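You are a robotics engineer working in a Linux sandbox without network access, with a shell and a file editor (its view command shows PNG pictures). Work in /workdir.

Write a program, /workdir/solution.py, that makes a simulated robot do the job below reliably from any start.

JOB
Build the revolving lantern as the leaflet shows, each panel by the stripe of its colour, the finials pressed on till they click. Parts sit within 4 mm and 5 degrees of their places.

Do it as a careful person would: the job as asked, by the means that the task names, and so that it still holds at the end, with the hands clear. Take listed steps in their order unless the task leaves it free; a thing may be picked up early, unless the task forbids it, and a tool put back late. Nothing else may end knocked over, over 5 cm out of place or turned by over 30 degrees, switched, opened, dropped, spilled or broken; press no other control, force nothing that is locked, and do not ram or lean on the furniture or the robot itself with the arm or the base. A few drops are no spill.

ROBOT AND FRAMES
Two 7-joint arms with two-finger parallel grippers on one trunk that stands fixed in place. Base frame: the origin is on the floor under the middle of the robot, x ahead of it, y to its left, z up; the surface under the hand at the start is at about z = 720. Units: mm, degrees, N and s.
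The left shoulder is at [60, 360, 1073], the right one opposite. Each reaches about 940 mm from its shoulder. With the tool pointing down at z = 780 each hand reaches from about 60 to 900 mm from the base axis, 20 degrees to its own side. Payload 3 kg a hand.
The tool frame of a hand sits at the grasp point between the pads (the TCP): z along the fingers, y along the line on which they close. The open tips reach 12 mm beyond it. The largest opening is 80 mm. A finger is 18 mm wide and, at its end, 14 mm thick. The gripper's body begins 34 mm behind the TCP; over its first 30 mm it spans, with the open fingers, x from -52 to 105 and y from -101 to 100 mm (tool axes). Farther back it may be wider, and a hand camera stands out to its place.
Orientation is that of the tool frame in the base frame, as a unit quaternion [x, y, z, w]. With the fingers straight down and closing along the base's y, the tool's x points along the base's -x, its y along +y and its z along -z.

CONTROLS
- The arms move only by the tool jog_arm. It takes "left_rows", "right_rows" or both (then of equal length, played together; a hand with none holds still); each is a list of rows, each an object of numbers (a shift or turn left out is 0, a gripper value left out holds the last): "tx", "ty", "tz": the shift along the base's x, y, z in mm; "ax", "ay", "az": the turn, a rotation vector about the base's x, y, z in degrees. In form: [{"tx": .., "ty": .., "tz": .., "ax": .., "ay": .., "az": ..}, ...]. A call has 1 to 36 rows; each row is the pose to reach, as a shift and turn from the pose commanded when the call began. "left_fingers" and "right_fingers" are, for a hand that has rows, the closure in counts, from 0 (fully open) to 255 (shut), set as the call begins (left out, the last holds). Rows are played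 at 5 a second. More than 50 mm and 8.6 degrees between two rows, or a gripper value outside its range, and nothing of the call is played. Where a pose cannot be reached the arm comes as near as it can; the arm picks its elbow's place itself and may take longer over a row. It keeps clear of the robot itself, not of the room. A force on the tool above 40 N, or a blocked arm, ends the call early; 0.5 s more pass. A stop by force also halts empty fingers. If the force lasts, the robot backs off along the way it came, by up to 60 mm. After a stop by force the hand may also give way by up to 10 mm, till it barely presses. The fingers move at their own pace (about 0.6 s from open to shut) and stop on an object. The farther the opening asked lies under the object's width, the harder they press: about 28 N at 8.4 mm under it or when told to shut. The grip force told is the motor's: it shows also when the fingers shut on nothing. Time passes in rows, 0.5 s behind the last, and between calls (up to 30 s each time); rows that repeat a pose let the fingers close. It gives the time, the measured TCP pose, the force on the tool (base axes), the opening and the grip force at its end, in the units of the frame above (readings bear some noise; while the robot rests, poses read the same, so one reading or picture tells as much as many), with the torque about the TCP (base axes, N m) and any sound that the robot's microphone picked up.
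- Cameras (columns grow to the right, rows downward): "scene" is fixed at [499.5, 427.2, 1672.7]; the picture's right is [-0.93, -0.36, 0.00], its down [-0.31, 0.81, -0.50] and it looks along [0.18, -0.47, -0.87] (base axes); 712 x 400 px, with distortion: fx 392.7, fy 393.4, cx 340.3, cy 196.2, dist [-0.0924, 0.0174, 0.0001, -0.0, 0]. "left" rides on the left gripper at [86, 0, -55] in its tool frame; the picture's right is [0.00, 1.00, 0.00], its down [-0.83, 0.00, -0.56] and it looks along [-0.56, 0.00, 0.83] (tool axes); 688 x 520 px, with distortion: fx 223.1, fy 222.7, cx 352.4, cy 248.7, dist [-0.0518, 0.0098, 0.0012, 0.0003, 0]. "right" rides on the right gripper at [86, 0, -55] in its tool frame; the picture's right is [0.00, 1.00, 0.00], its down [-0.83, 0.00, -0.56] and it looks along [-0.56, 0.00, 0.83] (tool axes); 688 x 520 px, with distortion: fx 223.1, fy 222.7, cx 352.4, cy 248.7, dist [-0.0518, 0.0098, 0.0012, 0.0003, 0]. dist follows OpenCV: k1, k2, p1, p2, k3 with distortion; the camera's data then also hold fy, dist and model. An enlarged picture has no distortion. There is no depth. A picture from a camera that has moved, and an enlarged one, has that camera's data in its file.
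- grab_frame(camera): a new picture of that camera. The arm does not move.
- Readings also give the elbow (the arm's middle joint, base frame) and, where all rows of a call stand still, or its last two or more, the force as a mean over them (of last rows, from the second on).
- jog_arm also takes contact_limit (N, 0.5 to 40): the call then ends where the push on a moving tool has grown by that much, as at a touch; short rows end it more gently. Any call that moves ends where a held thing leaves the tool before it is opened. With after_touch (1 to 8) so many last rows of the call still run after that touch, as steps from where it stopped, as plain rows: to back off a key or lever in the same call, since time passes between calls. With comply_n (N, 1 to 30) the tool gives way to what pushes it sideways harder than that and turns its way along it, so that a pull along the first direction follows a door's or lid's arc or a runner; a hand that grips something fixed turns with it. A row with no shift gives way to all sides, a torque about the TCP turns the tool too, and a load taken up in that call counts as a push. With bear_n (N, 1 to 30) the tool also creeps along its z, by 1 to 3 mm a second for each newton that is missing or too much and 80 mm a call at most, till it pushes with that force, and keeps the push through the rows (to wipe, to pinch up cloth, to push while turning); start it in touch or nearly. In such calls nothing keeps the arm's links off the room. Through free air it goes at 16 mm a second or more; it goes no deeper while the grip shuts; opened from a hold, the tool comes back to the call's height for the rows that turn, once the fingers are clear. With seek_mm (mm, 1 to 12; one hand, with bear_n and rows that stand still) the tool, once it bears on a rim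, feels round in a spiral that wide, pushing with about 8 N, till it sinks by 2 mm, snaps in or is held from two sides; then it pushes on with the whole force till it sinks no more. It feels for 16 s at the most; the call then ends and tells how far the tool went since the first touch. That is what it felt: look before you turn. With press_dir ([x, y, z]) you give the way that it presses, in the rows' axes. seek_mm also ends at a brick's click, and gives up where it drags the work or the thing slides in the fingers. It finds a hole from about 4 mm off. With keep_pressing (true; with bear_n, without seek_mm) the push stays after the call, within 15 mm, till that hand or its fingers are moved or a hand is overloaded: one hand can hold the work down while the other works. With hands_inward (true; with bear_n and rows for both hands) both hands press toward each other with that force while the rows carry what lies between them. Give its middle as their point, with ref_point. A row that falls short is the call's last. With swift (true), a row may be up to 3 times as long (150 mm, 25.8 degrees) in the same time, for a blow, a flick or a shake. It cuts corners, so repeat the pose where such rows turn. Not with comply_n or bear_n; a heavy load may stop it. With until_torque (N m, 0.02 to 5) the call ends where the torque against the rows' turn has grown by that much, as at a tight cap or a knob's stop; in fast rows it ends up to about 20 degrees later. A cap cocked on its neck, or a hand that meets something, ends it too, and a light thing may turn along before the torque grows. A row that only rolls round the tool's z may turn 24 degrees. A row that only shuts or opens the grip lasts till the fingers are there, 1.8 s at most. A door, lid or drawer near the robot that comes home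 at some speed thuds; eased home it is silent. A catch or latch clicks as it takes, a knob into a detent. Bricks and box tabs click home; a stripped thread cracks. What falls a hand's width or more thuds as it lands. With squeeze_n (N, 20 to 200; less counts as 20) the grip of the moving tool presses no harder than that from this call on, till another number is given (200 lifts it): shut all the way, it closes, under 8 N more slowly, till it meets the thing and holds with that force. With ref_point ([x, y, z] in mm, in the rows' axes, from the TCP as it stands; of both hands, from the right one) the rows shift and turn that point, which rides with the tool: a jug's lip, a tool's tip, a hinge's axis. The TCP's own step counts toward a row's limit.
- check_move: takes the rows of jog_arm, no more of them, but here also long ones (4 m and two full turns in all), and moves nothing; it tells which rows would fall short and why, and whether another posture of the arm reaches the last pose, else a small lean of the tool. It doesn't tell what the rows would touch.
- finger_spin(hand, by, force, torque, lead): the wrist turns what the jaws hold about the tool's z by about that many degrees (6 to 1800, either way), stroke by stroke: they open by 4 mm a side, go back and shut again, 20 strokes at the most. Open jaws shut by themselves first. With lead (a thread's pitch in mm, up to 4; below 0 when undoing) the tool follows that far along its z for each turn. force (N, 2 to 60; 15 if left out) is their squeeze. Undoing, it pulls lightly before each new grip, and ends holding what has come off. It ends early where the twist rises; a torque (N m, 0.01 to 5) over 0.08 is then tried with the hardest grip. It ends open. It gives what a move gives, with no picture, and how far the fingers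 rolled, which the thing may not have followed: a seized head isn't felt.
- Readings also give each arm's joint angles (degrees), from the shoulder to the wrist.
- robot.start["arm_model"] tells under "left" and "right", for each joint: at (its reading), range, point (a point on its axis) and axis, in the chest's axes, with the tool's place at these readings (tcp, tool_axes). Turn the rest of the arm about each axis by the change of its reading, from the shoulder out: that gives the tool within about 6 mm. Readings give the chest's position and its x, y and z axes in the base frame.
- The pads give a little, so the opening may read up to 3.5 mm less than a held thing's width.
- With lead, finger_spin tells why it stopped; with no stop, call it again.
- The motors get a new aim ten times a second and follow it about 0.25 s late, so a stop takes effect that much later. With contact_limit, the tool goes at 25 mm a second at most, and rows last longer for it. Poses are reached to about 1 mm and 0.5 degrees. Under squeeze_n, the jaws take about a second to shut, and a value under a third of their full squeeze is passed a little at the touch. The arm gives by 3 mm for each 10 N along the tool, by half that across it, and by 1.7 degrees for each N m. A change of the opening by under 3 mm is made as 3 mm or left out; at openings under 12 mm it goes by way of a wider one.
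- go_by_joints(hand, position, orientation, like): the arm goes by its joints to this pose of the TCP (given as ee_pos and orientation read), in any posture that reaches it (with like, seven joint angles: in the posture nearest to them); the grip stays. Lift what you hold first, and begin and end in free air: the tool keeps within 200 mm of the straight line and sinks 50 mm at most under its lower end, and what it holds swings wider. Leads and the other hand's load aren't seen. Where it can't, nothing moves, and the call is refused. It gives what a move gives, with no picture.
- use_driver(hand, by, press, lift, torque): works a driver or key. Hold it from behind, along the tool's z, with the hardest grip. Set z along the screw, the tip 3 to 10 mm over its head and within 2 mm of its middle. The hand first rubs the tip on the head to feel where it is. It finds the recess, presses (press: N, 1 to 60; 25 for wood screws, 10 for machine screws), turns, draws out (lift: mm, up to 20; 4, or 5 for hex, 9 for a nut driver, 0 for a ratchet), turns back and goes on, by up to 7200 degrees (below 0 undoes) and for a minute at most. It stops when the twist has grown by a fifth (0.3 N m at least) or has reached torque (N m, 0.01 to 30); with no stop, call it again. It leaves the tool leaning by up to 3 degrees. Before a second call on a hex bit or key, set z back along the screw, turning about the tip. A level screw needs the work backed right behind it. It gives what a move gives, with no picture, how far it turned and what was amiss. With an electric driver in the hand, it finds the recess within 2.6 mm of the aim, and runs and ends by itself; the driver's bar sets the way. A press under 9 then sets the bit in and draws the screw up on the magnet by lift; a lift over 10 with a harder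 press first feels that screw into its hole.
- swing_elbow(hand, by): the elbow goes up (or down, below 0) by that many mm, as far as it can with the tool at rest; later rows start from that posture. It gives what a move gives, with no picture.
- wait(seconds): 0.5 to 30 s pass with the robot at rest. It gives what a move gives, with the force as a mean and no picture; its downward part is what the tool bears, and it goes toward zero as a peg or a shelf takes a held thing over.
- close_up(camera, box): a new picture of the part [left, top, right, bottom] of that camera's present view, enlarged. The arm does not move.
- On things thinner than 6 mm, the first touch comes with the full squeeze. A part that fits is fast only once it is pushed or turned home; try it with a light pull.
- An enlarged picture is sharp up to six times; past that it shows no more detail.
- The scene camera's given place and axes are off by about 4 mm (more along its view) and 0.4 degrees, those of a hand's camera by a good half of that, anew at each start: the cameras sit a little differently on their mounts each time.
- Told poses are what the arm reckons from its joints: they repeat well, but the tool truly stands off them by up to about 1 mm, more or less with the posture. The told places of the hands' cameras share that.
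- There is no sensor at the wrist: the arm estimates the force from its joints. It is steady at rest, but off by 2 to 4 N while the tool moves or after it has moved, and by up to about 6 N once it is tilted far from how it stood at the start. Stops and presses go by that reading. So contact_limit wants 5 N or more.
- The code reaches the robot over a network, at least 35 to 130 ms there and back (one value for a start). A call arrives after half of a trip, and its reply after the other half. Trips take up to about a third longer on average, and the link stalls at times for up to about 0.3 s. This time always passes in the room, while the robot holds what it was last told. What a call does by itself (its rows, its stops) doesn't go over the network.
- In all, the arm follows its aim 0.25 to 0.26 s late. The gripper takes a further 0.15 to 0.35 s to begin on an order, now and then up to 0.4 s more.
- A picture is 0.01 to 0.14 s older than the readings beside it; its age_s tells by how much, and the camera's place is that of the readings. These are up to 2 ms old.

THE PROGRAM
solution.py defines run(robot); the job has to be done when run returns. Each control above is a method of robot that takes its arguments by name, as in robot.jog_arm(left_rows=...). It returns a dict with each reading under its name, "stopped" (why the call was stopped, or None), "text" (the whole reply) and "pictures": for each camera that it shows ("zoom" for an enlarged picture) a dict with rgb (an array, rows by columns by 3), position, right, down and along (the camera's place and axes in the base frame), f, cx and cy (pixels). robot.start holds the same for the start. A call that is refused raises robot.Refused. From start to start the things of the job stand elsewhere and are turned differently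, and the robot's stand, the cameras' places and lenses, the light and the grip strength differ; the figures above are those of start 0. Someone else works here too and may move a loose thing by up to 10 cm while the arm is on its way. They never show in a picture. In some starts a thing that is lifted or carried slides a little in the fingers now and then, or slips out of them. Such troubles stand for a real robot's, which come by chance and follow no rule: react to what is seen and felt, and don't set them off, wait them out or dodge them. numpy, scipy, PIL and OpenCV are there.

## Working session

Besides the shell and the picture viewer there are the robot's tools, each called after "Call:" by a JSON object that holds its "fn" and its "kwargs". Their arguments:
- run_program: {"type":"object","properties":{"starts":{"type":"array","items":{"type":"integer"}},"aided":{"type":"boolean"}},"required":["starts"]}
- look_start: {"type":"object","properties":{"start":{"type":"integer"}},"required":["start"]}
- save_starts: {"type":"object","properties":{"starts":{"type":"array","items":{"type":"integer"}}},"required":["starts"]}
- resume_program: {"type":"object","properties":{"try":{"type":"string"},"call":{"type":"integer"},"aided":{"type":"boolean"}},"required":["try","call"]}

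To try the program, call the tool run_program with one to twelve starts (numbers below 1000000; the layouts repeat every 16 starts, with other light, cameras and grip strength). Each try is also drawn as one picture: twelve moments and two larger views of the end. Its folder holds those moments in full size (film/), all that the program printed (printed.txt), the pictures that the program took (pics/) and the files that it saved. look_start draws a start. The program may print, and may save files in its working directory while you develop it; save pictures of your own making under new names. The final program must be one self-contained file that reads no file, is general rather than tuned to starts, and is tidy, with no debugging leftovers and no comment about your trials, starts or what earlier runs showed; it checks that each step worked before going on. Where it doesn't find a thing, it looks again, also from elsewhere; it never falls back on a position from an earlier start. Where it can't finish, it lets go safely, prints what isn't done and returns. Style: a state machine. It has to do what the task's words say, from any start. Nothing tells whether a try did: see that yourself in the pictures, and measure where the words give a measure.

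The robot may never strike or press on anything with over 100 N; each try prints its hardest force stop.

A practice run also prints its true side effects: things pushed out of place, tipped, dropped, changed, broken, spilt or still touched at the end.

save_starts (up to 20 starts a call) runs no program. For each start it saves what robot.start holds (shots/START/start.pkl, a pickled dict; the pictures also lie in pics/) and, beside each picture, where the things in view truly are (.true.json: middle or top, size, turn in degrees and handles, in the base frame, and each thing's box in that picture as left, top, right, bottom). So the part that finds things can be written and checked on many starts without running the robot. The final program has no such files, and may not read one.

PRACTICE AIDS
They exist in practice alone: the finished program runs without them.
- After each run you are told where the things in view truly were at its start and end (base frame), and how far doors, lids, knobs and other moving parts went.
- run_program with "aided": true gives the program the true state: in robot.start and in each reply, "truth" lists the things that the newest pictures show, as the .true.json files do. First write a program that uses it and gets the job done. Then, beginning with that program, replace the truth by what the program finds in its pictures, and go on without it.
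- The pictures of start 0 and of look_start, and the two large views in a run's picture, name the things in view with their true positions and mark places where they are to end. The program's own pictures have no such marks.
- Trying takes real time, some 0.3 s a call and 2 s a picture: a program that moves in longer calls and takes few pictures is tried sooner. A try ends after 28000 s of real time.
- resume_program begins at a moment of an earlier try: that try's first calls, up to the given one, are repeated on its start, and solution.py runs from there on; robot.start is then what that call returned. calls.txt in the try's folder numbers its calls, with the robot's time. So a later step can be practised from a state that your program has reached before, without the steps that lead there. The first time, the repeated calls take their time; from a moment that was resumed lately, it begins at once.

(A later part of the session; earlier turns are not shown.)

```bash
cd /workdir; cat src/i_job.py
```

```text
# ----------------------------------------------------------------------------------------------
# The job as a state machine. Each state is a method that gives the next state.
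# ----------------------------------------------------------------------------------------------
MOST_TROUBLES = 12         # in a row, with nothing achieved between them
MOST_FETCHES = 90
ENTRY_TRIES = 5
WELL_PLAY = 15.0           # from a finger in the middle of a well to its wall
PUSHER = pose((-91.8, 0, 25), tool_rotation(0, 30))     # the tool with its tips at the base's side


class Job(Builder):
    def __init__(self, robot):
        super().__init__(robot)
        self.task = None               # the plan that is being carried out
        self.seat = None               # where it leads; None if the thing is only put aside
        self.lookers = []
        self.origin = None             # where the base stood at first
        self.site = None               # where the lantern is built
        self.left_alone = set()        # things that were to be put aside, but can't be
        self.trouble = None
        self.mishap = None             # where something has gone wrong, till that has been looked over
        self.troubles = self.tries = self.fetches = 0

    def run(self):
        state = self.survey
        state = getattr(self, 'first', state)  #dev
        while state:
            self.note("state", name=state.__name__)  #dev
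            try:
                state = state()
            except Trouble as trouble:
                print(f"Trouble: {trouble}.")
                self.trouble, self.troubles = trouble, self.troubles + trouble.weight
                state = self.recover if self.troubles <= MOST_TROUBLES else self.finish

    def survey(self):
        self.take_stock()
        self.origin = self.base.pose
        self.site = self.best_site()
        return self.choose

    def best_site(self):
        """Where the base has to stand for the panels to be in reach: as near its place as may be."""
        sites = []
        for drag in DRAGS:
            site = shifted(self.origin, (-drag, 0, 0))
            frame = [Thing(seat.kind, site @ seat.local) for seat in self.seats if seat.step in (4, 5)]
            self.things += frame
            plans = [self.cheapest([(panel, seat) for panel in self.every(seat.kind)], site)[0]
                     for seat in self.seats if seat.kind in PANELS]
            del self.things[-len(frame):]
            worst = max(plan.cost if plan else np.inf for plan in plans)
            self.note("site", drag=drag, worst=worst)  #dev
            sites.append((worst + 0.05 * drag + 2.0 * (drag > 0) + 3.0 * (drag > 45), -drag, site))
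            if worst < 7:
                break
        return min(sites, key=lambda entry: entry[:2])[2]

    def cheapest(self, pairs, base):
        """The cheapest plan for any pair of a thing and a seat, and that seat."""
        best, chosen = None, None
        for thing, seat in pairs:
            plan = self.plan(thing, self.seat_places(seat, base), best.cost - 0.5 if best else np.inf)
            if plan:
                best, chosen = plan, seat
        return best, chosen

    def footprint(self):
        """The room that the lantern takes, from where the base stands to where it is to stand."""
        block = box((-80, 80), (-80, 80), (0, 185))
        return [block.moved(frame) for frame in (self.base.pose, self.site, self.origin)]

    def plan_aside(self, thing, upright):
        """Plans to put a thing where there is room around it, and tells whether that can be done."""
        spots = self.free_spots(thing, self.footprint(), upright)
        self.task = spots and self.plan(thing, spots)
        return bool(self.task)

    def asides(self, thing, keep_off=()):
        """The places with room for a thing, standing if it can stand by itself, or else lying."""
        can_lie = thing.kind in (POST, SPINDLE, FINIAL) or (thing.kind not in STANDS and tilt_of(thing.pose) > 10)
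        return filter(None, (self.free_spots(thing, self.footprint() + list(keep_off), upright)
                             for upright in [True] * (thing.kind not in STANDS) + [False] * can_lie))

    def plan_shift(self, thing, keep_off=()):
        """Plans to put a thing aside in any way that suits its kind."""
        self.task = next(filter(None, (self.plan(thing, spots) for spots in self.asides(thing, keep_off))), None)
        return bool(self.task)

    def plan_leaning(self, panel, frees):
        """Plans to lean a panel on another, in a place for which frees holds."""
        uprights = [other for kind in PANELS for other in self.loose(kind)
                    if other is not panel and not other.support]
        uprights.sort(key=lambda other: (round(other.pose[0, 3] / 30), distance(other.pose, panel.pose)))
        for support in uprights:
            for frame in list(self.leaning_places(panel, support)):
                self.task = self.plan(panel, Places(frame @ panel.kind.symmetries))
                before, panel.pose = panel.pose, frame
                freed = self.task and frees(support)
                panel.pose = before
                if freed:
                    self.task.support = support
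                    return True
        return False

    def neighbours(self, part, place):
        """The loose things that may bar a hand's way with a part, the nearest first."""
        palms = np.array([part.middle(), apply(place, part.kind.middle)]) + 45 * UP
        supports, rated = [thing.support for thing in self.things], []
        for thing in (thing for kind in KIT for thing in self.loose(kind)):
            gap = min(solid.gap(palms).min() for solid in thing.solids())
            in_reach = least_gap(part.skin(), thing.solids()) < 30 or (thing.kind.top[2] > 30 and gap < 140)
            if in_reach and thing not in supports + [part] and thing.kind is not CROWN:
                rated.append((gap + 60 * is_racked(thing), thing))
        return [thing for _, thing in sorted(rated, key=lambda pair: pair[0])[:4]]

    def plan_clearing(self, part, places):
        """Plans to take away a neighbour that bars the way by which a part could go to the places."""
        near = self.neighbours(part, places.frames[0])
        around = [cylinder(60, (-40, 150)).moved(pose(part.middle()))]
        if not near or not self.plan(part, places, without=near):
            return False
        for group in (group for count in (1, 2, 3) for group in itertools.combinations(near, count)):
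            for thing in group if self.plan(part, places, without=group) else ():
                rest = [other for other in group if other is not thing]
                if self.plan_shift(thing, around) or (thing.kind in PANELS and self.plan_leaning(
                        thing, lambda support: support not in rest and self.plan(part, places, without=rest))):
                    return True
        return False

    def plan_nudge(self, thing):
        """Plans to push a thing to where there is more room."""
        ways = self.nudges(thing, self.footprint())[:16] if thing.kind not in PANELS else []
        self.task = next(filter(None, (self.nudge_plan(thing, way) for way in ways)), None)
        return bool(self.task)

    def plan_tidying(self, to_drag):
        """Plans to stand a finial up, or to take a thing from where it would be hard to get later."""
        finials = sorted(self.loose(FINIAL), key=lambda thing: tilt_of(thing.pose))
        others = self.loose(TEA_LIGHT) + self.loose(CAROUSEL) if to_drag else []
        in_the_way = [thing for thing in finials + others if thing not in self.left_alone
                      and least_gap(thing.skin(), self.footprint()) < (39 if thing in finials else 8)]
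        for thing in finials + others:
            lies = thing in finials and tilt_of(thing.pose) > 20 and thing not in self.left_alone
            if (lies or thing in in_the_way) and self.plan_aside(thing, True):
                return True
            if lies and thing not in in_the_way:
                self.left_alone.add(thing)
        if any(thing in finials and self.plan_aside(thing, False) for thing in in_the_way):
            return True
        for thing in in_the_way:
            if self.troubles < MOST_TROUBLES / 2 and (
                    any(self.plan_clearing(thing, spots) for spots in self.asides(thing)) or self.plan_nudge(thing)):
                self.troubles += 1
                return True
            self.left_alone.add(thing)
        return False

    def choose(self):
        """Decides what is to be moved next, and how."""
        self.task, self.seat, self.tries = None, None, 0
        if any(thing.in_doubt for thing in self.things):
            return self.look_again
        if self.mishap is not None:
            return self.look_around
        for seat in self.seats:
            if not seat.thing and seat.kind is not FINIAL:
                seat.thing = next((part for part in self.loose(seat.kind) if self.misfit(seat, part) < 0.75), None)
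        empty = [seat for seat in self.seats if not seat.thing]
        if not empty or self.fetches > MOST_FETCHES:
            return self.push_back
        to_drag = len(empty) == len(self.seats) and distance(self.base.pose, self.site) > 8
        if self.plan_tidying(to_drag):
            return self.approach
        if to_drag:
            self.task = self.plan(self.base, Places(self.site @ self.base.kind.symmetries[:1]))
            if self.task:
                return self.approach
        supports = [thing.support for thing in self.things]
        for seat in [seat for seat in empty if seat.step == empty[0].step]:
            parts = [thing for thing in self.loose(seat.kind) if thing not in supports]
            self.task, self.seat = self.cheapest([(thing, seat) for thing in parts], self.base.pose)
            if self.task:
                return self.approach
        return self.unblock

    def unblock(self):
        """Makes room when no hand can bring the next part to its place as things stand."""
        seat = next(seat for seat in self.seats if not seat.thing)
        parts, places = self.loose(seat.kind), self.seat_places(seat, self.base.pose)
        strays = [part for part in parts if not part.is_aside and not is_racked(part)]
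        self.troubles += 1
        if self.troubles <= MOST_TROUBLES and (
                any(self.plan_shift(part) for part in strays)
                or any(self.plan_clearing(part, places) for part in parts)
                or any(self.plan_clearing(part, spots) for part in strays for spots in self.asides(part))
                or any(self.plan_shift(part) for part in parts if part not in strays)
                or any(self.plan_nudge(part) for part in parts if not is_racked(part))):
            self.failures.append(self.task.place.tool)
            return self.approach
        self.task, parts[-1].in_doubt = None, True
        raise Stuck(f"no {seat.kind.name} can be brought to its place")

    def look_again(self):
        """Finds the things whose places are in doubt."""
        if self.base.in_doubt:
            self.find_lantern()
            if len(self.lantern()) == 1 and distance(self.base.pose, self.site) > DRAGS[-1]:
                self.origin = self.base.pose
                self.site = self.best_site()
        for thing in [thing for thing in self.things if thing.in_doubt]:
            before = thing.middle()
            self.seek(thing)
            if np.linalg.norm(thing.middle() - before) > 8:
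                thing.is_aside = False
                self.left_alone.discard(thing)
        return self.choose

    def look_around(self):
        """Looks whether the loose things around a mishap are still where they were."""
        centre, self.mishap = np.r_[self.mishap[:2], BOARD_TOP], None
        hand = min(self.hands, key=lambda hand: np.linalg.norm(hand.arm.shoulder - centre))
        near = [thing for kind in KIT for thing in self.loose(kind)
                if np.linalg.norm(thing.middle() - centre) < 260]
        middles = np.array([centre] + [thing.middle() for thing in near])
        halves = [middles[(middles[:, 1] - middles[:, 1].mean()) * side >= 0] for side in (1, -1)]
        views = self.tour([(hand, [middles] + halves, azimuth, 65, 340) for azimuth in (170, 10)])
        for thing in near:
            believed, best = thing.pose, self.best_views(thing, views, 2)
            quality = self.measure(thing, best, (2, 2, 0.7, 1, 1, 3), (5.0,)) if best else 1.0
            self.note("around", thing, q=quality, n=len(best))  #dev
            thing.pose, thing.in_doubt = believed, quality < GOOD_FIT
        return self.choose

    def approach(self):
        """Brings the hand over the thing and makes sure that the thing is still there."""
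        hand, thing, pick = self.task.hand, self.task.thing, self.task.pick
        self.note("task", thing, plan=self.task)  #dev
        self.fetches += 1
        self.travel(hand, pick.above, pick.posture, pick.opening)
        thing.in_doubt = not self.confirm(thing, hand)
        tool = thing.kind.twin(thing.pose, pick.frame) @ self.task.grip.tool
        if thing.in_doubt or distance(tool, pick.tool) > 3.5 or angle_between(tool, pick.tool) > 4:
            thing.views = []
            return self.choose
        pick.tool = tool
        return self.nudge if self.task.is_nudge else self.drag if thing is self.base else self.grasp

    def grasp(self):
        task = self.task
        self.grip(task.hand, task.thing, task.grip, task.pick.tool)
        if not self.rise(task.hand, task.pick.rise):
            self.let_go(task.hand, task.pick.opening)
            raise Trouble(f"a {task.thing.kind.name} doesn't come free")
        return self.carry

    def nudge(self):
        """Pushes a thing out of a narrow place, with the fingers shut."""
        hand, thing, tool = self.task.hand, self.task.thing, self.task.pick.tool
        self.glide(hand, [shifted(tool, 14 * UP), tool], step=8.0, opening=0.0, contact_limit=TOUCH)
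        if distance(hand.pose, tool) > GIVE:
            raise Trouble(f"the fingers met something on the way to a {thing.kind.name}")
        way = (self.task.place.tool - tool)[:3, 3] * (1, 1, 0)
        reply = self.glide(hand, [shifted(hand.aim, way)], step=4.0, contact_limit=TOUCH + 2)
        self.note("push", off=hand.pose[:3, 3] - tool[:3, 3], way=way, reply=reply)  #dev
        thing.pose = shifted(thing.pose, (hand.pose - tool)[:3, 3] * (0.8, 0.8, 0))
        thing.in_doubt, self.mishap = True, thing.middle()
        self.left_alone.discard(thing)
        self.glide(hand, [shifted(hand.aim, 2 * UP - 5 * unit(way))], rest=0)
        self.rise(hand, PICK_RISE, UP)
        return self.choose

    def drag(self):
        """Draws the base to the site, with a finger in each of its wells."""
        hand, tool = self.task.hand, self.task.pick.tool
        self.glide(hand, [shifted(tool, 12 * UP)], step=8.0, rest=0, contact_limit=TOUCH)
        self.glide(hand, [shifted(tool, -2 * UP)], step=2.0, contact_limit=TOUCH)
        if hand.pose[2, 3] > tool[2, 3] + GIVE:
            raise Trouble("the fingers don't go into the wells")
        way = (self.site - self.base.pose)[:3, 3] * (1, 1, 0)
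        self.base.in_doubt = True
        reply = self.glide(hand, [shifted(hand.pose, way + WELL_PLAY * unit(way) - UP)], step=3.0, contact_limit=25)
        self.note("push", off=hand.pose[:3, 3] - tool[:3, 3], way=way, reply=reply)  #dev
        self.base.pose = shifted(self.base.pose, way)
        for thing in (thing for kind in KIT for thing in self.loose(kind)):
            thing.in_doubt |= least_gap(thing.skin(), self.base.solids()) < 3
        self.glide(hand, [shifted(hand.aim, 1.5 * UP - 4 * unit(way))], rest=0)
        self.rise(hand, PICK_RISE)
        return self.choose

    def carry(self):
        """Brings the part over its place; over a seat so high that it may have slid in the fingers."""
        hand, place = self.task.hand, self.task.place
        above, posture = place.above, place.posture
        for higher in [shifted(above, by * UP) for by in (6, 12, 18) if self.seat]:
            path = hand.arm.follow(posture, [higher])
            if path is not None and hand.arm.slack(higher) > 0:
                above, posture = higher, path[-1]
        self.travel(hand, above, posture)
        if not self.seat:
            return self.set_down
        entry = self.seat.entry(self.base.pose)
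        points = apply(entry, self.seat.kind.skin[::1 + len(self.seat.kind.skin) // 24] * (1, 1, 0.3) + 3 * UP)
        self.lookers = self.post_watcher(hand, points, place.tool)
        return self.line_up

    def set_down(self):
        """Puts a thing aside and sees how it has come to stand."""
        hand, thing, place = self.task.hand, self.task.thing, self.task.place
        self.glide(hand, [shifted(place.tool, 10 * UP)], step=10.0, rest=0, contact_limit=TOUCH)
        self.glide(hand, [place.tool], step=2.5, contact_limit=TOUCH)
        self.let_go(hand, place.opening)
        thing.support, thing.is_aside = self.task.support, True
        self.left_alone.discard(thing)
        if thing.support:
            thing.pose, thing.in_doubt, thing.support.in_doubt = place.frame, True, True
            return self.choose
        if tilt_of(thing.pose) < 30 and thing.kind not in STANDS:
            thing.pose = flat_pose(*thing.pose[:2, 3], BOARD_TOP, yaw_of(thing.pose))
        view = self.picture(hand, thing.skin(), 30)
        quality = self.measure(thing, [view], (4, 4, 0.3, 0.3, 0.3, 15), (8.0, 4.0))
        self.note("aside", thing, views=[view], q=quality, off=thing.pose[:3, 3] - place.frame[:3, 3])  #dev
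        thing.views, thing.in_doubt = [view], quality < GOOD_FIT
        return self.choose

    def sight(self):
        """Measures the held part; if it has slid far, the way to its seat has to be planned anew."""
        hand, before = self.task.hand, self.task.hand.hold
        if self.gauge(hand.load, self.seat, self.lookers, hand) < GOOD_FIT - 0.15:
            hand.hold = before
            raise Trouble(f"the {self.seat.kind.name} isn't in the hand as it should be")
        if angle_between(self.seat.kind.twin(before, hand.hold), hand.hold) > 7:
            raise Trouble(f"the {self.seat.kind.name} has turned in the fingers")

    def line_up(self):
        """Steers the part, by what the cameras see, to just over its seat."""
        hand, thing = self.task.hand, self.task.thing
        for height in (6.5, 3.5):
            self.sight()
            entry = self.seat.entry(self.base.pose)
            over = thing.pose[2, 3] - entry[2, 3]
            if over > height + 8 or angle_between(thing.kind.twin(entry, thing.pose), thing.pose) > 2:
                self.steer(hand, shifted(entry, max(over - 1.5, height + 4) * UP), step=5.0)
            self.steer(hand, shifted(entry, height * UP), step=5.0, contact_limit=TOUCH)
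        for height in (2.3, 1.1):
            self.slide(hand, entry[:3, 3] + height * UP)
        self.note("lined", off=thing.pose[:3, 3] - entry[:3, 3], turn=turn_vector(thing.kind.twin(entry, thing.pose)[:3, :3] @ thing.pose[:3, :3].T))  #dev
        return self.enter

    def enter(self):
        """Lowers the part a little way into its seat, and backs out if it doesn't go in."""
        hand, thing = self.task.hand, self.task.thing
        entry, sink = self.seat.entry(self.base.pose), min(5.0, self.seat.depth - 1.5)
        self.heard = ""
        reply = self.slide(hand, entry[:3, 3] - sink * UP, step=1.3, contact_limit=TOUCH)
        self.sight()
        depth = self.depth_in(thing, self.seat)
        self.note("enter", depth=depth, reply=reply)  #dev
        if depth > sink - 2.6:
            return self.press if thing.kind is FINIAL else self.lower
        self.rise(hand, 11.0, UP)
        self.tries += 1
        if self.tries >= ENTRY_TRIES:
            raise Trouble(f"a {thing.kind.name} doesn't go into its seat")
        return self.line_up

    def lower(self):
        """Lowers the part to the bottom of its seat; where it sticks, it is eased and set right."""
        hand, thing = self.task.hand, self.task.thing
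        way_in = self.task.place.rise - self.seat.hover - 0.2
        for force in (TOUCH, TOUCH + 3, TOUCH + 6):
            bottom = self.seat.entry(self.base.pose)[:3, 3] - way_in * UP
            if thing.pose[2, 3] > bottom[2] + 10:
                self.slide(hand, bottom + 6 * UP, step=4.0, rest=0, contact_limit=force + 2)
            if thing.pose[2, 3] < bottom[2] + 12:
                self.slide(hand, bottom, step=1.5, contact_limit=force)
            self.note("lower", left=thing.pose[:3, 3] - bottom)  #dev
            if thing.pose[2, 3] < bottom[2] + max(GIVE, self.seat.depth / 12):
                return self.release
            self.rise(hand, 2.0, UP)
            self.sight()
            entry = self.seat.entry(self.base.pose)
            yaw = yaw_of(thing.pose if thing.kind is POST else entry)
            self.steer(hand, flat_pose(*entry[:2, 3], thing.pose[2, 3], yaw), contact_limit=force)
        if self.depth_in(thing, self.seat) > min(15.0, self.seat.depth / 2):
            return self.release
        raise Trouble(f"a {thing.kind.name} sticks in its seat")

    def press(self):
        """Presses a finial home. If it doesn't click, the finger tips bear on it from above."""
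        hand, thing = self.task.hand, self.task.thing
        rest = self.seat.depth - self.depth_in(thing, self.seat)
        clicked = self.push_down(hand, rest + PRESS_TRAVEL - 1) or self.push_down(hand, PRESS_TRAVEL + 4)
        self.note("press", clicked=clicked, depth=self.depth_in(thing, self.seat))  #dev
        self.let_go(hand, self.task.place.opening)
        thing.pose = shifted(self.seat.entry(self.base.pose), -self.seat.depth * UP)
        if not clicked:
            tips = pose(apply(thing.pose, FINIAL.top), hand.aim[:3, :3]) @ pose(-FINGER_TIP * UP)
            self.glide(hand, [shifted(tips, 25 * UP), shifted(tips, 8 * UP)], opening=4.0, contact_limit=TOUCH)
            clicked = self.push_down(hand, 8 + PRESS_TRAVEL + 3)
            self.rise(hand, PICK_RISE, UP)
        if not clicked:
            print("A finial was pressed hard, but no click was heard.")
            return self.inspect
        self.seat.thing, self.troubles = thing, 0
        return self.choose

    def release(self):
        self.let_go(self.task.hand, self.task.place.opening)
        return self.inspect

    def inspect(self):
        """Makes sure that the part sits in its place, by a second look if the first leaves doubt."""
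        thing, seat, hand = self.task.thing, self.seat, self.task.hand
        released = thing.pose
        for last_look in (False, True):
            thing.pose = released
            quality = self.gauge(thing, seat, self.lookers)
            self.misfit(seat, thing)  #dev
            self.note("inspect", thing, off=self.off[0], turned=self.off[1], at=(inverse(self.base.pose) @ thing.pose)[:3, 3])  #dev
            if quality > GOOD_FIT - 0.1 and self.misfit(seat, thing) < 1:
                seat.thing, self.troubles = thing, 0
                return self.choose
            if not last_look:
                self.face(hand, thing.skin()[::8], heading(hand.pose[:3, 0]) + 45, 40, 220, period=90,
                          alone=False, keep_off=self.other(hand).solids(margin=ARM_MARGIN))
        thing.sunk, thing.in_doubt = self.depth_in(thing, seat) + seat.hover, quality < GOOD_FIT - 0.1
        self.task, self.base.in_doubt = None, True
        raise Trouble(f"a {thing.kind.name} doesn't sit in its place")

    def get_clear(self):
        """Lifts the working hand out of where it was working; what is held fast there is let go."""
        hand, task = self.task.hand, self.task
        if hand.load and not hand.holds():
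            self.set_fingers(hand, task.place.opening)
            hand.load = None
        near = [stance.above[2, 3] for stance in (task.pick, task.place)
                if np.linalg.norm((stance.above - hand.pose)[:2, 3]) < 25]
        if not self.rise(hand, max([10.0] + [height - hand.pose[2, 3] for height in near]), UP) and hand.load:
            self.let_go(hand, task.place.opening)

    def recover(self):
        """Gets clear after a trouble, and goes on with what is in the hand or looks again."""
        if self.site is None:
            return self.survey
        if not self.task:
            return self.choose
        hand, self.tries = self.task.hand, 0
        self.failures.append((self.task.place if hand.load else self.task.pick).tool)
        self.get_clear()
        if not isinstance(self.trouble, NoWay):
            self.mishap = hand.pose[:3, 3]
        if isinstance(self.trouble, LanternMoved):
            self.find_lantern()
        if not hand.load:
            self.task.thing.in_doubt = not isinstance(self.trouble, NoWay)
            return self.choose
        places = (self.seat_places(self.seat, self.base.pose) if self.seat
                  else Places(self.task.place.frame @ hand.load.kind.symmetries))
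        plan = self.replan(self.task, places)
        if not plan or self.troubles % 3 == 0:
            back = self.replan(self.task, self.way_back())
            plan, self.seat = (back, None) if back else (plan, self.seat)
        if not plan:
            raise Trouble(f"there is no place for the {hand.load.kind.name} in the hand")
        self.task = plan
        return self.carry

    def way_back(self):
        """The place that the thing in the hand was taken from."""
        return Places(self.task.pick.tool @ self.task.hand.hold, rises=self.task.pick.rise)

    def push_back(self):
        """Pushes the lantern, by the near side of its base, to where the base stood at first."""
        self.task, forward = None, self.origin[:3, 0]
        hand = self.left if self.base.pose[1, 3] > 0 else self.right
        tool = pose(self.base.pose[:3, 3], self.origin[:3, :3]) @ PUSHER
        for short in (4.0, 0.0, 0.0):
            way = (self.origin - self.base.pose)[:3, 3] * (1, 1, 0)
            self.note("push", way=way, yaw=yaw_of(self.base.pose) - yaw_of(self.origin))  #dev
            ahead = way @ forward
            if ahead < 1.5:
                break
            self.travel(hand, shifted(tool, -25 * forward), opening=FULL_OPENING)
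            self.glide(hand, [shifted(tool, -2 * forward)], step=6.0, rest=0, contact_limit=25)
            aside = np.clip(way - ahead * forward, -0.4 * ahead, 0.4 * ahead)
            self.glide(hand, [shifted(tool, (ahead - min(short, ahead / 2)) * forward + aside)],
                       step=3.0, contact_limit=25)
            for thing in self.lantern():
                thing.pose = shifted(thing.pose, (hand.aim - tool)[:3, 3] * (1, 1, 0))
            tool = hand.aim
            self.glide(hand, [shifted(tool, -25 * forward)])
            self.find_lantern()
        return self.finish

    def finish(self):
        """Puts back what is still held, takes the hands away and tells what isn't done."""
        for hand in sorted(self.hands, key=lambda hand: hand.load is None):
            try:
                if hand.load:
                    self.get_clear()
                plan = hand.load and self.replan(self.task, self.way_back())
                if plan:
                    self.travel(hand, plan.place.above, plan.place.posture)
                if hand.load:
                    self.glide(hand, [shifted(hand.aim, -300 * UP)], step=4.0, contact_limit=TOUCH)
                    self.let_go(hand, self.task.place.opening)
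                self.withdraw(hand)
            except Trouble as trouble:
                print(f"Trouble: {trouble}.")
        missing = [seat.kind.name for seat in self.seats if not seat.thing]
        print("Not in place: " + ", ".join(missing) + "." if missing else "The lantern is built.")


def run(robot):
    Job(robot).run()
```

```bash
cd /workdir; cat src/h_skills.py; cat dev/paneldrop.py; cat dev/resume.py; cat dev/state.py
```

```text
# ----------------------------------------------------------------------------------------------
# Skills: gripping, measuring a held part against its seat, steering it, and letting go.
# ----------------------------------------------------------------------------------------------
TOUCH = 7.0                # N; the push at which a guarded move ends
GIVE = 4.5                 # how far short of its aim a light touch at the end leaves the tool
PRESS = 33.0               # N; the most that a finial is pressed with
PRESS_TRAVEL = 16.0        # beyond the touch; the arm gives by so much under a firm push
MOST_SLIDE = 28.0          # of a part in the fingers, or in its seat once it is let go
PLACE_SHIFT, PLACE_TURN = 4.0, 5.0


class Builder(Planner):
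    """The planner, the lantern's seats and the single moves of the work."""

    def __init__(self, robot):
        super().__init__(robot)
        self.seats = lantern_seats()

    def lantern(self):
        return [self.base] + [seat.thing for seat in self.seats if seat.thing]

    def loose(self, kind):
        return [thing for thing in self.every(kind) if thing not in self.lantern()]

    def set_fingers(self, hand, opening):
        self.play(hand, [hand.aim], opening)

    def grip(self, hand, thing, grip, tool):
        """Comes down on a thing with open fingers and closes them on it."""
        above, opening = shifted(tool, 14 * rising(tool)), hand.opening
        self.glide(hand, [above, tool], step=8.0, contact_limit=TOUCH + 1)
        if distance(hand.pose, tool) > GIVE:
            raise Trouble(f"the fingers met something on the way to a {thing.kind.name}")
        self.set_fingers(hand, 0.0)
        self.note("grip", thing, width=hand.opening, off=hand.pose[:3, 3] - tool[:3, 3])  #dev
        if not max(0.5, grip.width - 6) < hand.opening < grip.width + 2:
            self.set_fingers(hand, opening)
            raise Trouble(f"the fingers didn't close on a {thing.kind.name}")
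        hand.load, hand.hold, hand.grip_width = thing, inverse(grip.tool), hand.opening
        thing.views, thing.support, thing.sunk, thing.is_aside = [], None, 0.0, False

    def rise(self, hand, by, way=None):
        """Lifts the hand, and tells whether nothing has held it back."""
        target = shifted(hand.aim, by * (rising(hand.aim) if way is None else way))
        return not self.glide(hand, [target], step=8.0, rest=0, contact_limit=2 * TOUCH)["stopped"]

    def let_go(self, hand, opening):
        self.set_fingers(hand, opening)
        hand.load = hand.hold = None
        self.rise(hand, PICK_RISE)

    def post_watcher(self, hand, points, lowest):
        """Brings the other hand to look at the points along the fingers' closing line.

        It leaves room for the hand to go down to the lowest pose. Gives the hands that see them."""
        watcher, path = self.other(hand), hand.arm.follow(hand.joints, [lowest])
        keep_off = hand.solids(margin=ARM_MARGIN)
        keep_off += hand.solids(lowest, path[-1], ARM_MARGIN) if path is not None else []
        top = shifted(hand.pose, 25 * UP)
        keep_off += hand.gripper(top) + [CAMERA_BODY.moved(top)] + hand.load.solids()
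        aslant = 45 if hand.load.kind is FINIAL else 0

        def leaves_room():
            nearer = 8 * unit((watcher.pose - hand.pose)[:3, 3] * (1, 1, 0))
            return self.has_room(hand, shifted(lowest, nearer - PRESS_TRAVEL * UP))

        if self.face(watcher, points, heading(hand.pose[:3, 1]) + aslant, 35, 230, alone=False,
                     suits=leaves_room, period=180 - 2 * aslant, keep_off=keep_off,
                     hidden_by=self.solids(hand.load) + hand.solids()):
            return [hand, watcher]
        self.travel(watcher, watcher.home, alone=False)
        return [hand]

    def gauge(self, thing, seat, lookers, holder=None):
        """Measures a part and the lantern around its seat in the same pictures.

        The lantern is placed as the first of the lookers reckons it. Gives the part's quality."""
        near = [guide.thing for guide in seat.guides] + self.every(CROWN) * (seat.kind is FINIAL)
        for guide in seat.guides:
            yaw = yaw_of(inverse(self.base.pose) @ guide.thing.pose)
            guide.thing.pose = self.base.pose @ guide.local @ flat_pose(0, 0, 0, np.clip(wrapped(yaw, 90), -4, 4))
        mouth = apply(seat.entry(self.base.pose), seat.kind.skin * (1, 1, 0))
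        views = [self.picture(hand, np.vstack([mouth, thing.skin()]), 34) for hand in lookers]
        before, frame = self.base.pose, pose(mouth.mean(0))
        fit = Fit(views, [thing, self.base] + near, self.solids(thing, self.base, *near))
        whole = fit.free([self.base] + near + [thing] * (holder is None), (1.2, 1.2, 0.6, 0.1, 0.1, 0.5), frame)
        plays = [fit.free([other], (0.3, 0.3, 0.3, 0.35, 0.35, 1.0 if other.kind is CROWN else 2.0))
                 for other in near]
        fit.search(whole, 3.0, [self.base] + near, views[:1])
        for view in views[1:]:
            fit.search(fit.free([view], (1.3, 1.3, 1.3, 0.08, 0.08, 0.08), frame), 4.0, [self.base] + near, [view])
        for other, play in zip(near, plays):
            fit.search(play, 4.0, [other])
        if holder:
            play, pitch = 1.5 if thing.kind.is_round else 0.6, min(2.5, thing.kind.radius / 15)
            own = fit.free([thing], (2.0, 1.0, 2.0, min(play, pitch), pitch, play), holder.pose)
        else:
            own = fit.free([thing], (1.5, 1.5, 1.5, 1.5, 1.5, 2.0), pose(thing.middle()))
        fit.search(own, 5.0, [thing])
        fit.refine()
        z0 = thing.pose[2, 3]  #dev
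        place = seat.kind.twin(self.base.pose @ seat.local, thing.pose)
        slides = np.arange(3.0, min(MOST_SLIDE, thing.pose[2, 3] - place[2, 3] + 1.5), 3.0)
        fit.try_from(own, thing, [shifted(thing.pose, -slide * UP) for slide in slides], 0.04)
        g1 = getattr(fit, "tried", 0)  #dev
        fit.try_from(own, thing, [place] * (holder is None), -0.01)
        self.tried = (g1, getattr(fit, "tried", 0), thing.pose[2, 3] - z0)  #dev
        quality = fit.quality(thing)
        if quality < GOOD_FIT + 0.1:
            quality = fit.start_over(own, thing, (4, 1, 5, 1.5, 10, 1.5) if holder else (5, 5, 5, 4, 4, 4))
        for other in self.lantern():
            if other not in fit.things:
                other.pose = self.base.pose @ inverse(before) @ other.pose
        frame_quality = max(fit.quality(other) for other in [self.base] + near)
        self.note("gauge", thing, views=views, things=fit.things, q=quality, fq=frame_quality, own=own.value, whole=whole.value[[0, 1, 2, 5]], slid=float(self.tried[2]))  #dev
        if frame_quality < (SURE_FIT + 0.04 if np.linalg.norm(whole.value) > 3 else GOOD_FIT):
            raise LanternMoved("the lantern isn't where it was")
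        if holder:
            holder.hold = inverse(holder.pose) @ thing.pose
        return quality

    def find_lantern(self):
        """Finds the base anew, and takes it that the parts on it have moved along."""
        before, parts = self.base.pose, self.lantern()[1:]
        hand = min(self.hands, key=lambda hand: (hand.load is not None, abs(hand.arm.shoulder[1] - before[1, 3])))
        top = self.region((-80, 80), (-80, 80), BASE_HEIGHT)
        views = self.tour([(hand, [top], azimuth, 45, 300) for azimuth in (180, 180 - 55 * hand.arm.side)])
        if not views or self.measure(self.base, views, (4, 4, 0.3, 0.05, 0.05, 2), (14.0, 5.0)) < GOOD_FIT:
            self.base.pose = before
            self.seek(self.base)
        self.base.pose, self.base.in_doubt = BASE.twin(self.base.pose, before), False
        for part in parts:
            part.pose = self.base.pose @ inverse(before) @ part.pose

    def steer(self, hand, goal, **options):
        """Brings the held part to a pose, turning it only if its tilt or yaw is truly off."""
        thing = hand.load
        goal = thing.kind.twin(goal, thing.pose)
        if angle_between(goal, thing.pose) > 0.55:
            target = goal @ inverse(thing.pose) @ hand.aim
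        else:
            target = shifted(hand.aim, goal[:3, 3] - thing.pose[:3, 3])
        return self.glide(hand, [target], **options)

    def slide(self, hand, position, **options):
        """Shifts the held part's origin to a position without turning it."""
        return self.glide(hand, [shifted(hand.aim, position - hand.load.pose[:3, 3])], **options)

    def push_down(self, hand, by):
        """Presses down by so much at most, and tells whether a click has been heard."""
        self.glide(hand, [shifted(hand.aim, -by * UP)], step=1.5, rest=2, contact_limit=PRESS)
        return "snap" in self.heard or "click" in self.heard

    def depth_in(self, thing, seat):
        """How far the highest point of a part's underside is past its seat's entry."""
        underside = apply(thing.pose, thing.kind.skin * (1, 1, 0))
        return seat.entry(self.base.pose)[2, 3] - underside[:, 2].max()

    def misfit(self, seat, thing):
        """How far a part is from its place, as a share of the shift or the turn that is allowed."""
        place = seat.kind.twin(self.base.pose @ seat.local, thing.pose)
        self.off = (float(np.linalg.norm(apply(place, seat.kind.middle) - thing.middle())), angle_between(place, thing.pose))  #dev
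        return max(np.linalg.norm(apply(place, seat.kind.middle) - thing.middle()) / PLACE_SHIFT,
                   angle_between(place, thing.pose) / PLACE_TURN)



KINDS=None
_Job=Job
class Job(_Job):
    """drops panels one after another, at random moments of their way to the lantern, and looks for them"""
    def survey(self):
        self.take_stock();self.origin=self.site=self.base.pose
        self.rng=np.random.default_rng(int(abs(self.robot.start['pictures']['scene']['position'][0]*1000)))
        seats=[s for s in self.seats if s.kind in PANELS];self.seats=[seats[self.rng.integers(1,4)]];self.drops=0;self.arm_drop=False
        return self.choose
    def plan_tidying(self,d):return False
    def carry(self):
        if self.seat and self.drops:print('RECOVERED');self.seats=[];return self.finish
        self.arm_drop=bool(self.seat);return super().carry()
    def loose(self,kind):
        return [self.part] if self.drops and kind is self.part.kind and sys._getframe(1).f_code.co_name in('choose','unblock') else super().loose(kind)
    def play(self,hand,poses,opening=None,**k):
        if getattr(self,'arm_drop',0) and hand.load and len(poses)>3:
            self.arm_drop=False;self.drops+=1;self.part=hand.load
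            super().play(hand,poses[:int(self.rng.integers(1,max(2,len(poses)*0.9)))])
            super().play(hand,[hand.aim]*3,hand.opening+8);hand.grip_width=200
            raise Slipped('DROP %d at %s'%(self.drops,(hand.load.middle()-self.origin[:3,3]).round()))
        return super().play(hand,poses,opening,**k)
    def unblock(self):
        if self.drops:return self.finish
        return super().unblock()
    def push_back(self):return self.finish
import sys

_Job=Job
def Job(robot):
    st=_pk.load(open('/workdir/state.pkl','rb'));_pk.dump(st,open('state.pkl','wb'));now=robot.start;robot.start=st['start'];robot.n=st['n']
    job=_Job(robot);K={k.name:k for k in list(globals().values()) if isinstance(k,Kind)}
    job.things=T=[Thing(K[n],p) for n,p,_ in st['things']]
    for t,(_,_,s) in zip(T,st['things']):t.support=None if s is None else T[s]
    for seat,i in zip(job.seats,st['seats']):seat.thing=None if i is None else T[i]
    job.base,job.board=job.every(BASE)[0],job.every(BOARD)[0];job.origin,job.site=st['origin'],st['site']
    for h,(m,c,a) in zip(job.hands,st['hands']):h.read(now if h.name+'_ee_pos' in now else st['last']);h.mount_error,h.board_colour,h.aim=m,c,a
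    job.first=job.choose
    return job
# python dev/state.py RUN CALL : saves the job's state after that call to /workdir/state.pkl
exec(open('/workdir/dev/replay.py').read())
run,n=sys.argv[1],int(sys.argv[2])
job,G=replay(run,n)
T=job.things
st=dict(start=job.robot.start,things=[(t.kind.name,t.pose,T.index(t.support) if t.support else None) for t in T],
 seats=[T.index(s.thing) if s.thing else None for s in job.seats],origin=job.origin,site=job.site,
 hands=[(h.mount_error,h.board_colour,h.aim) for h in job.hands],n=n,last=job.robot.rec[job.robot.i-1][2])
st['last']['pictures']={}
pickle.dump(st,open('/workdir/state.pkl','wb'));print('saved',run,n,[t.kind.name for t in job.lantern()])
```

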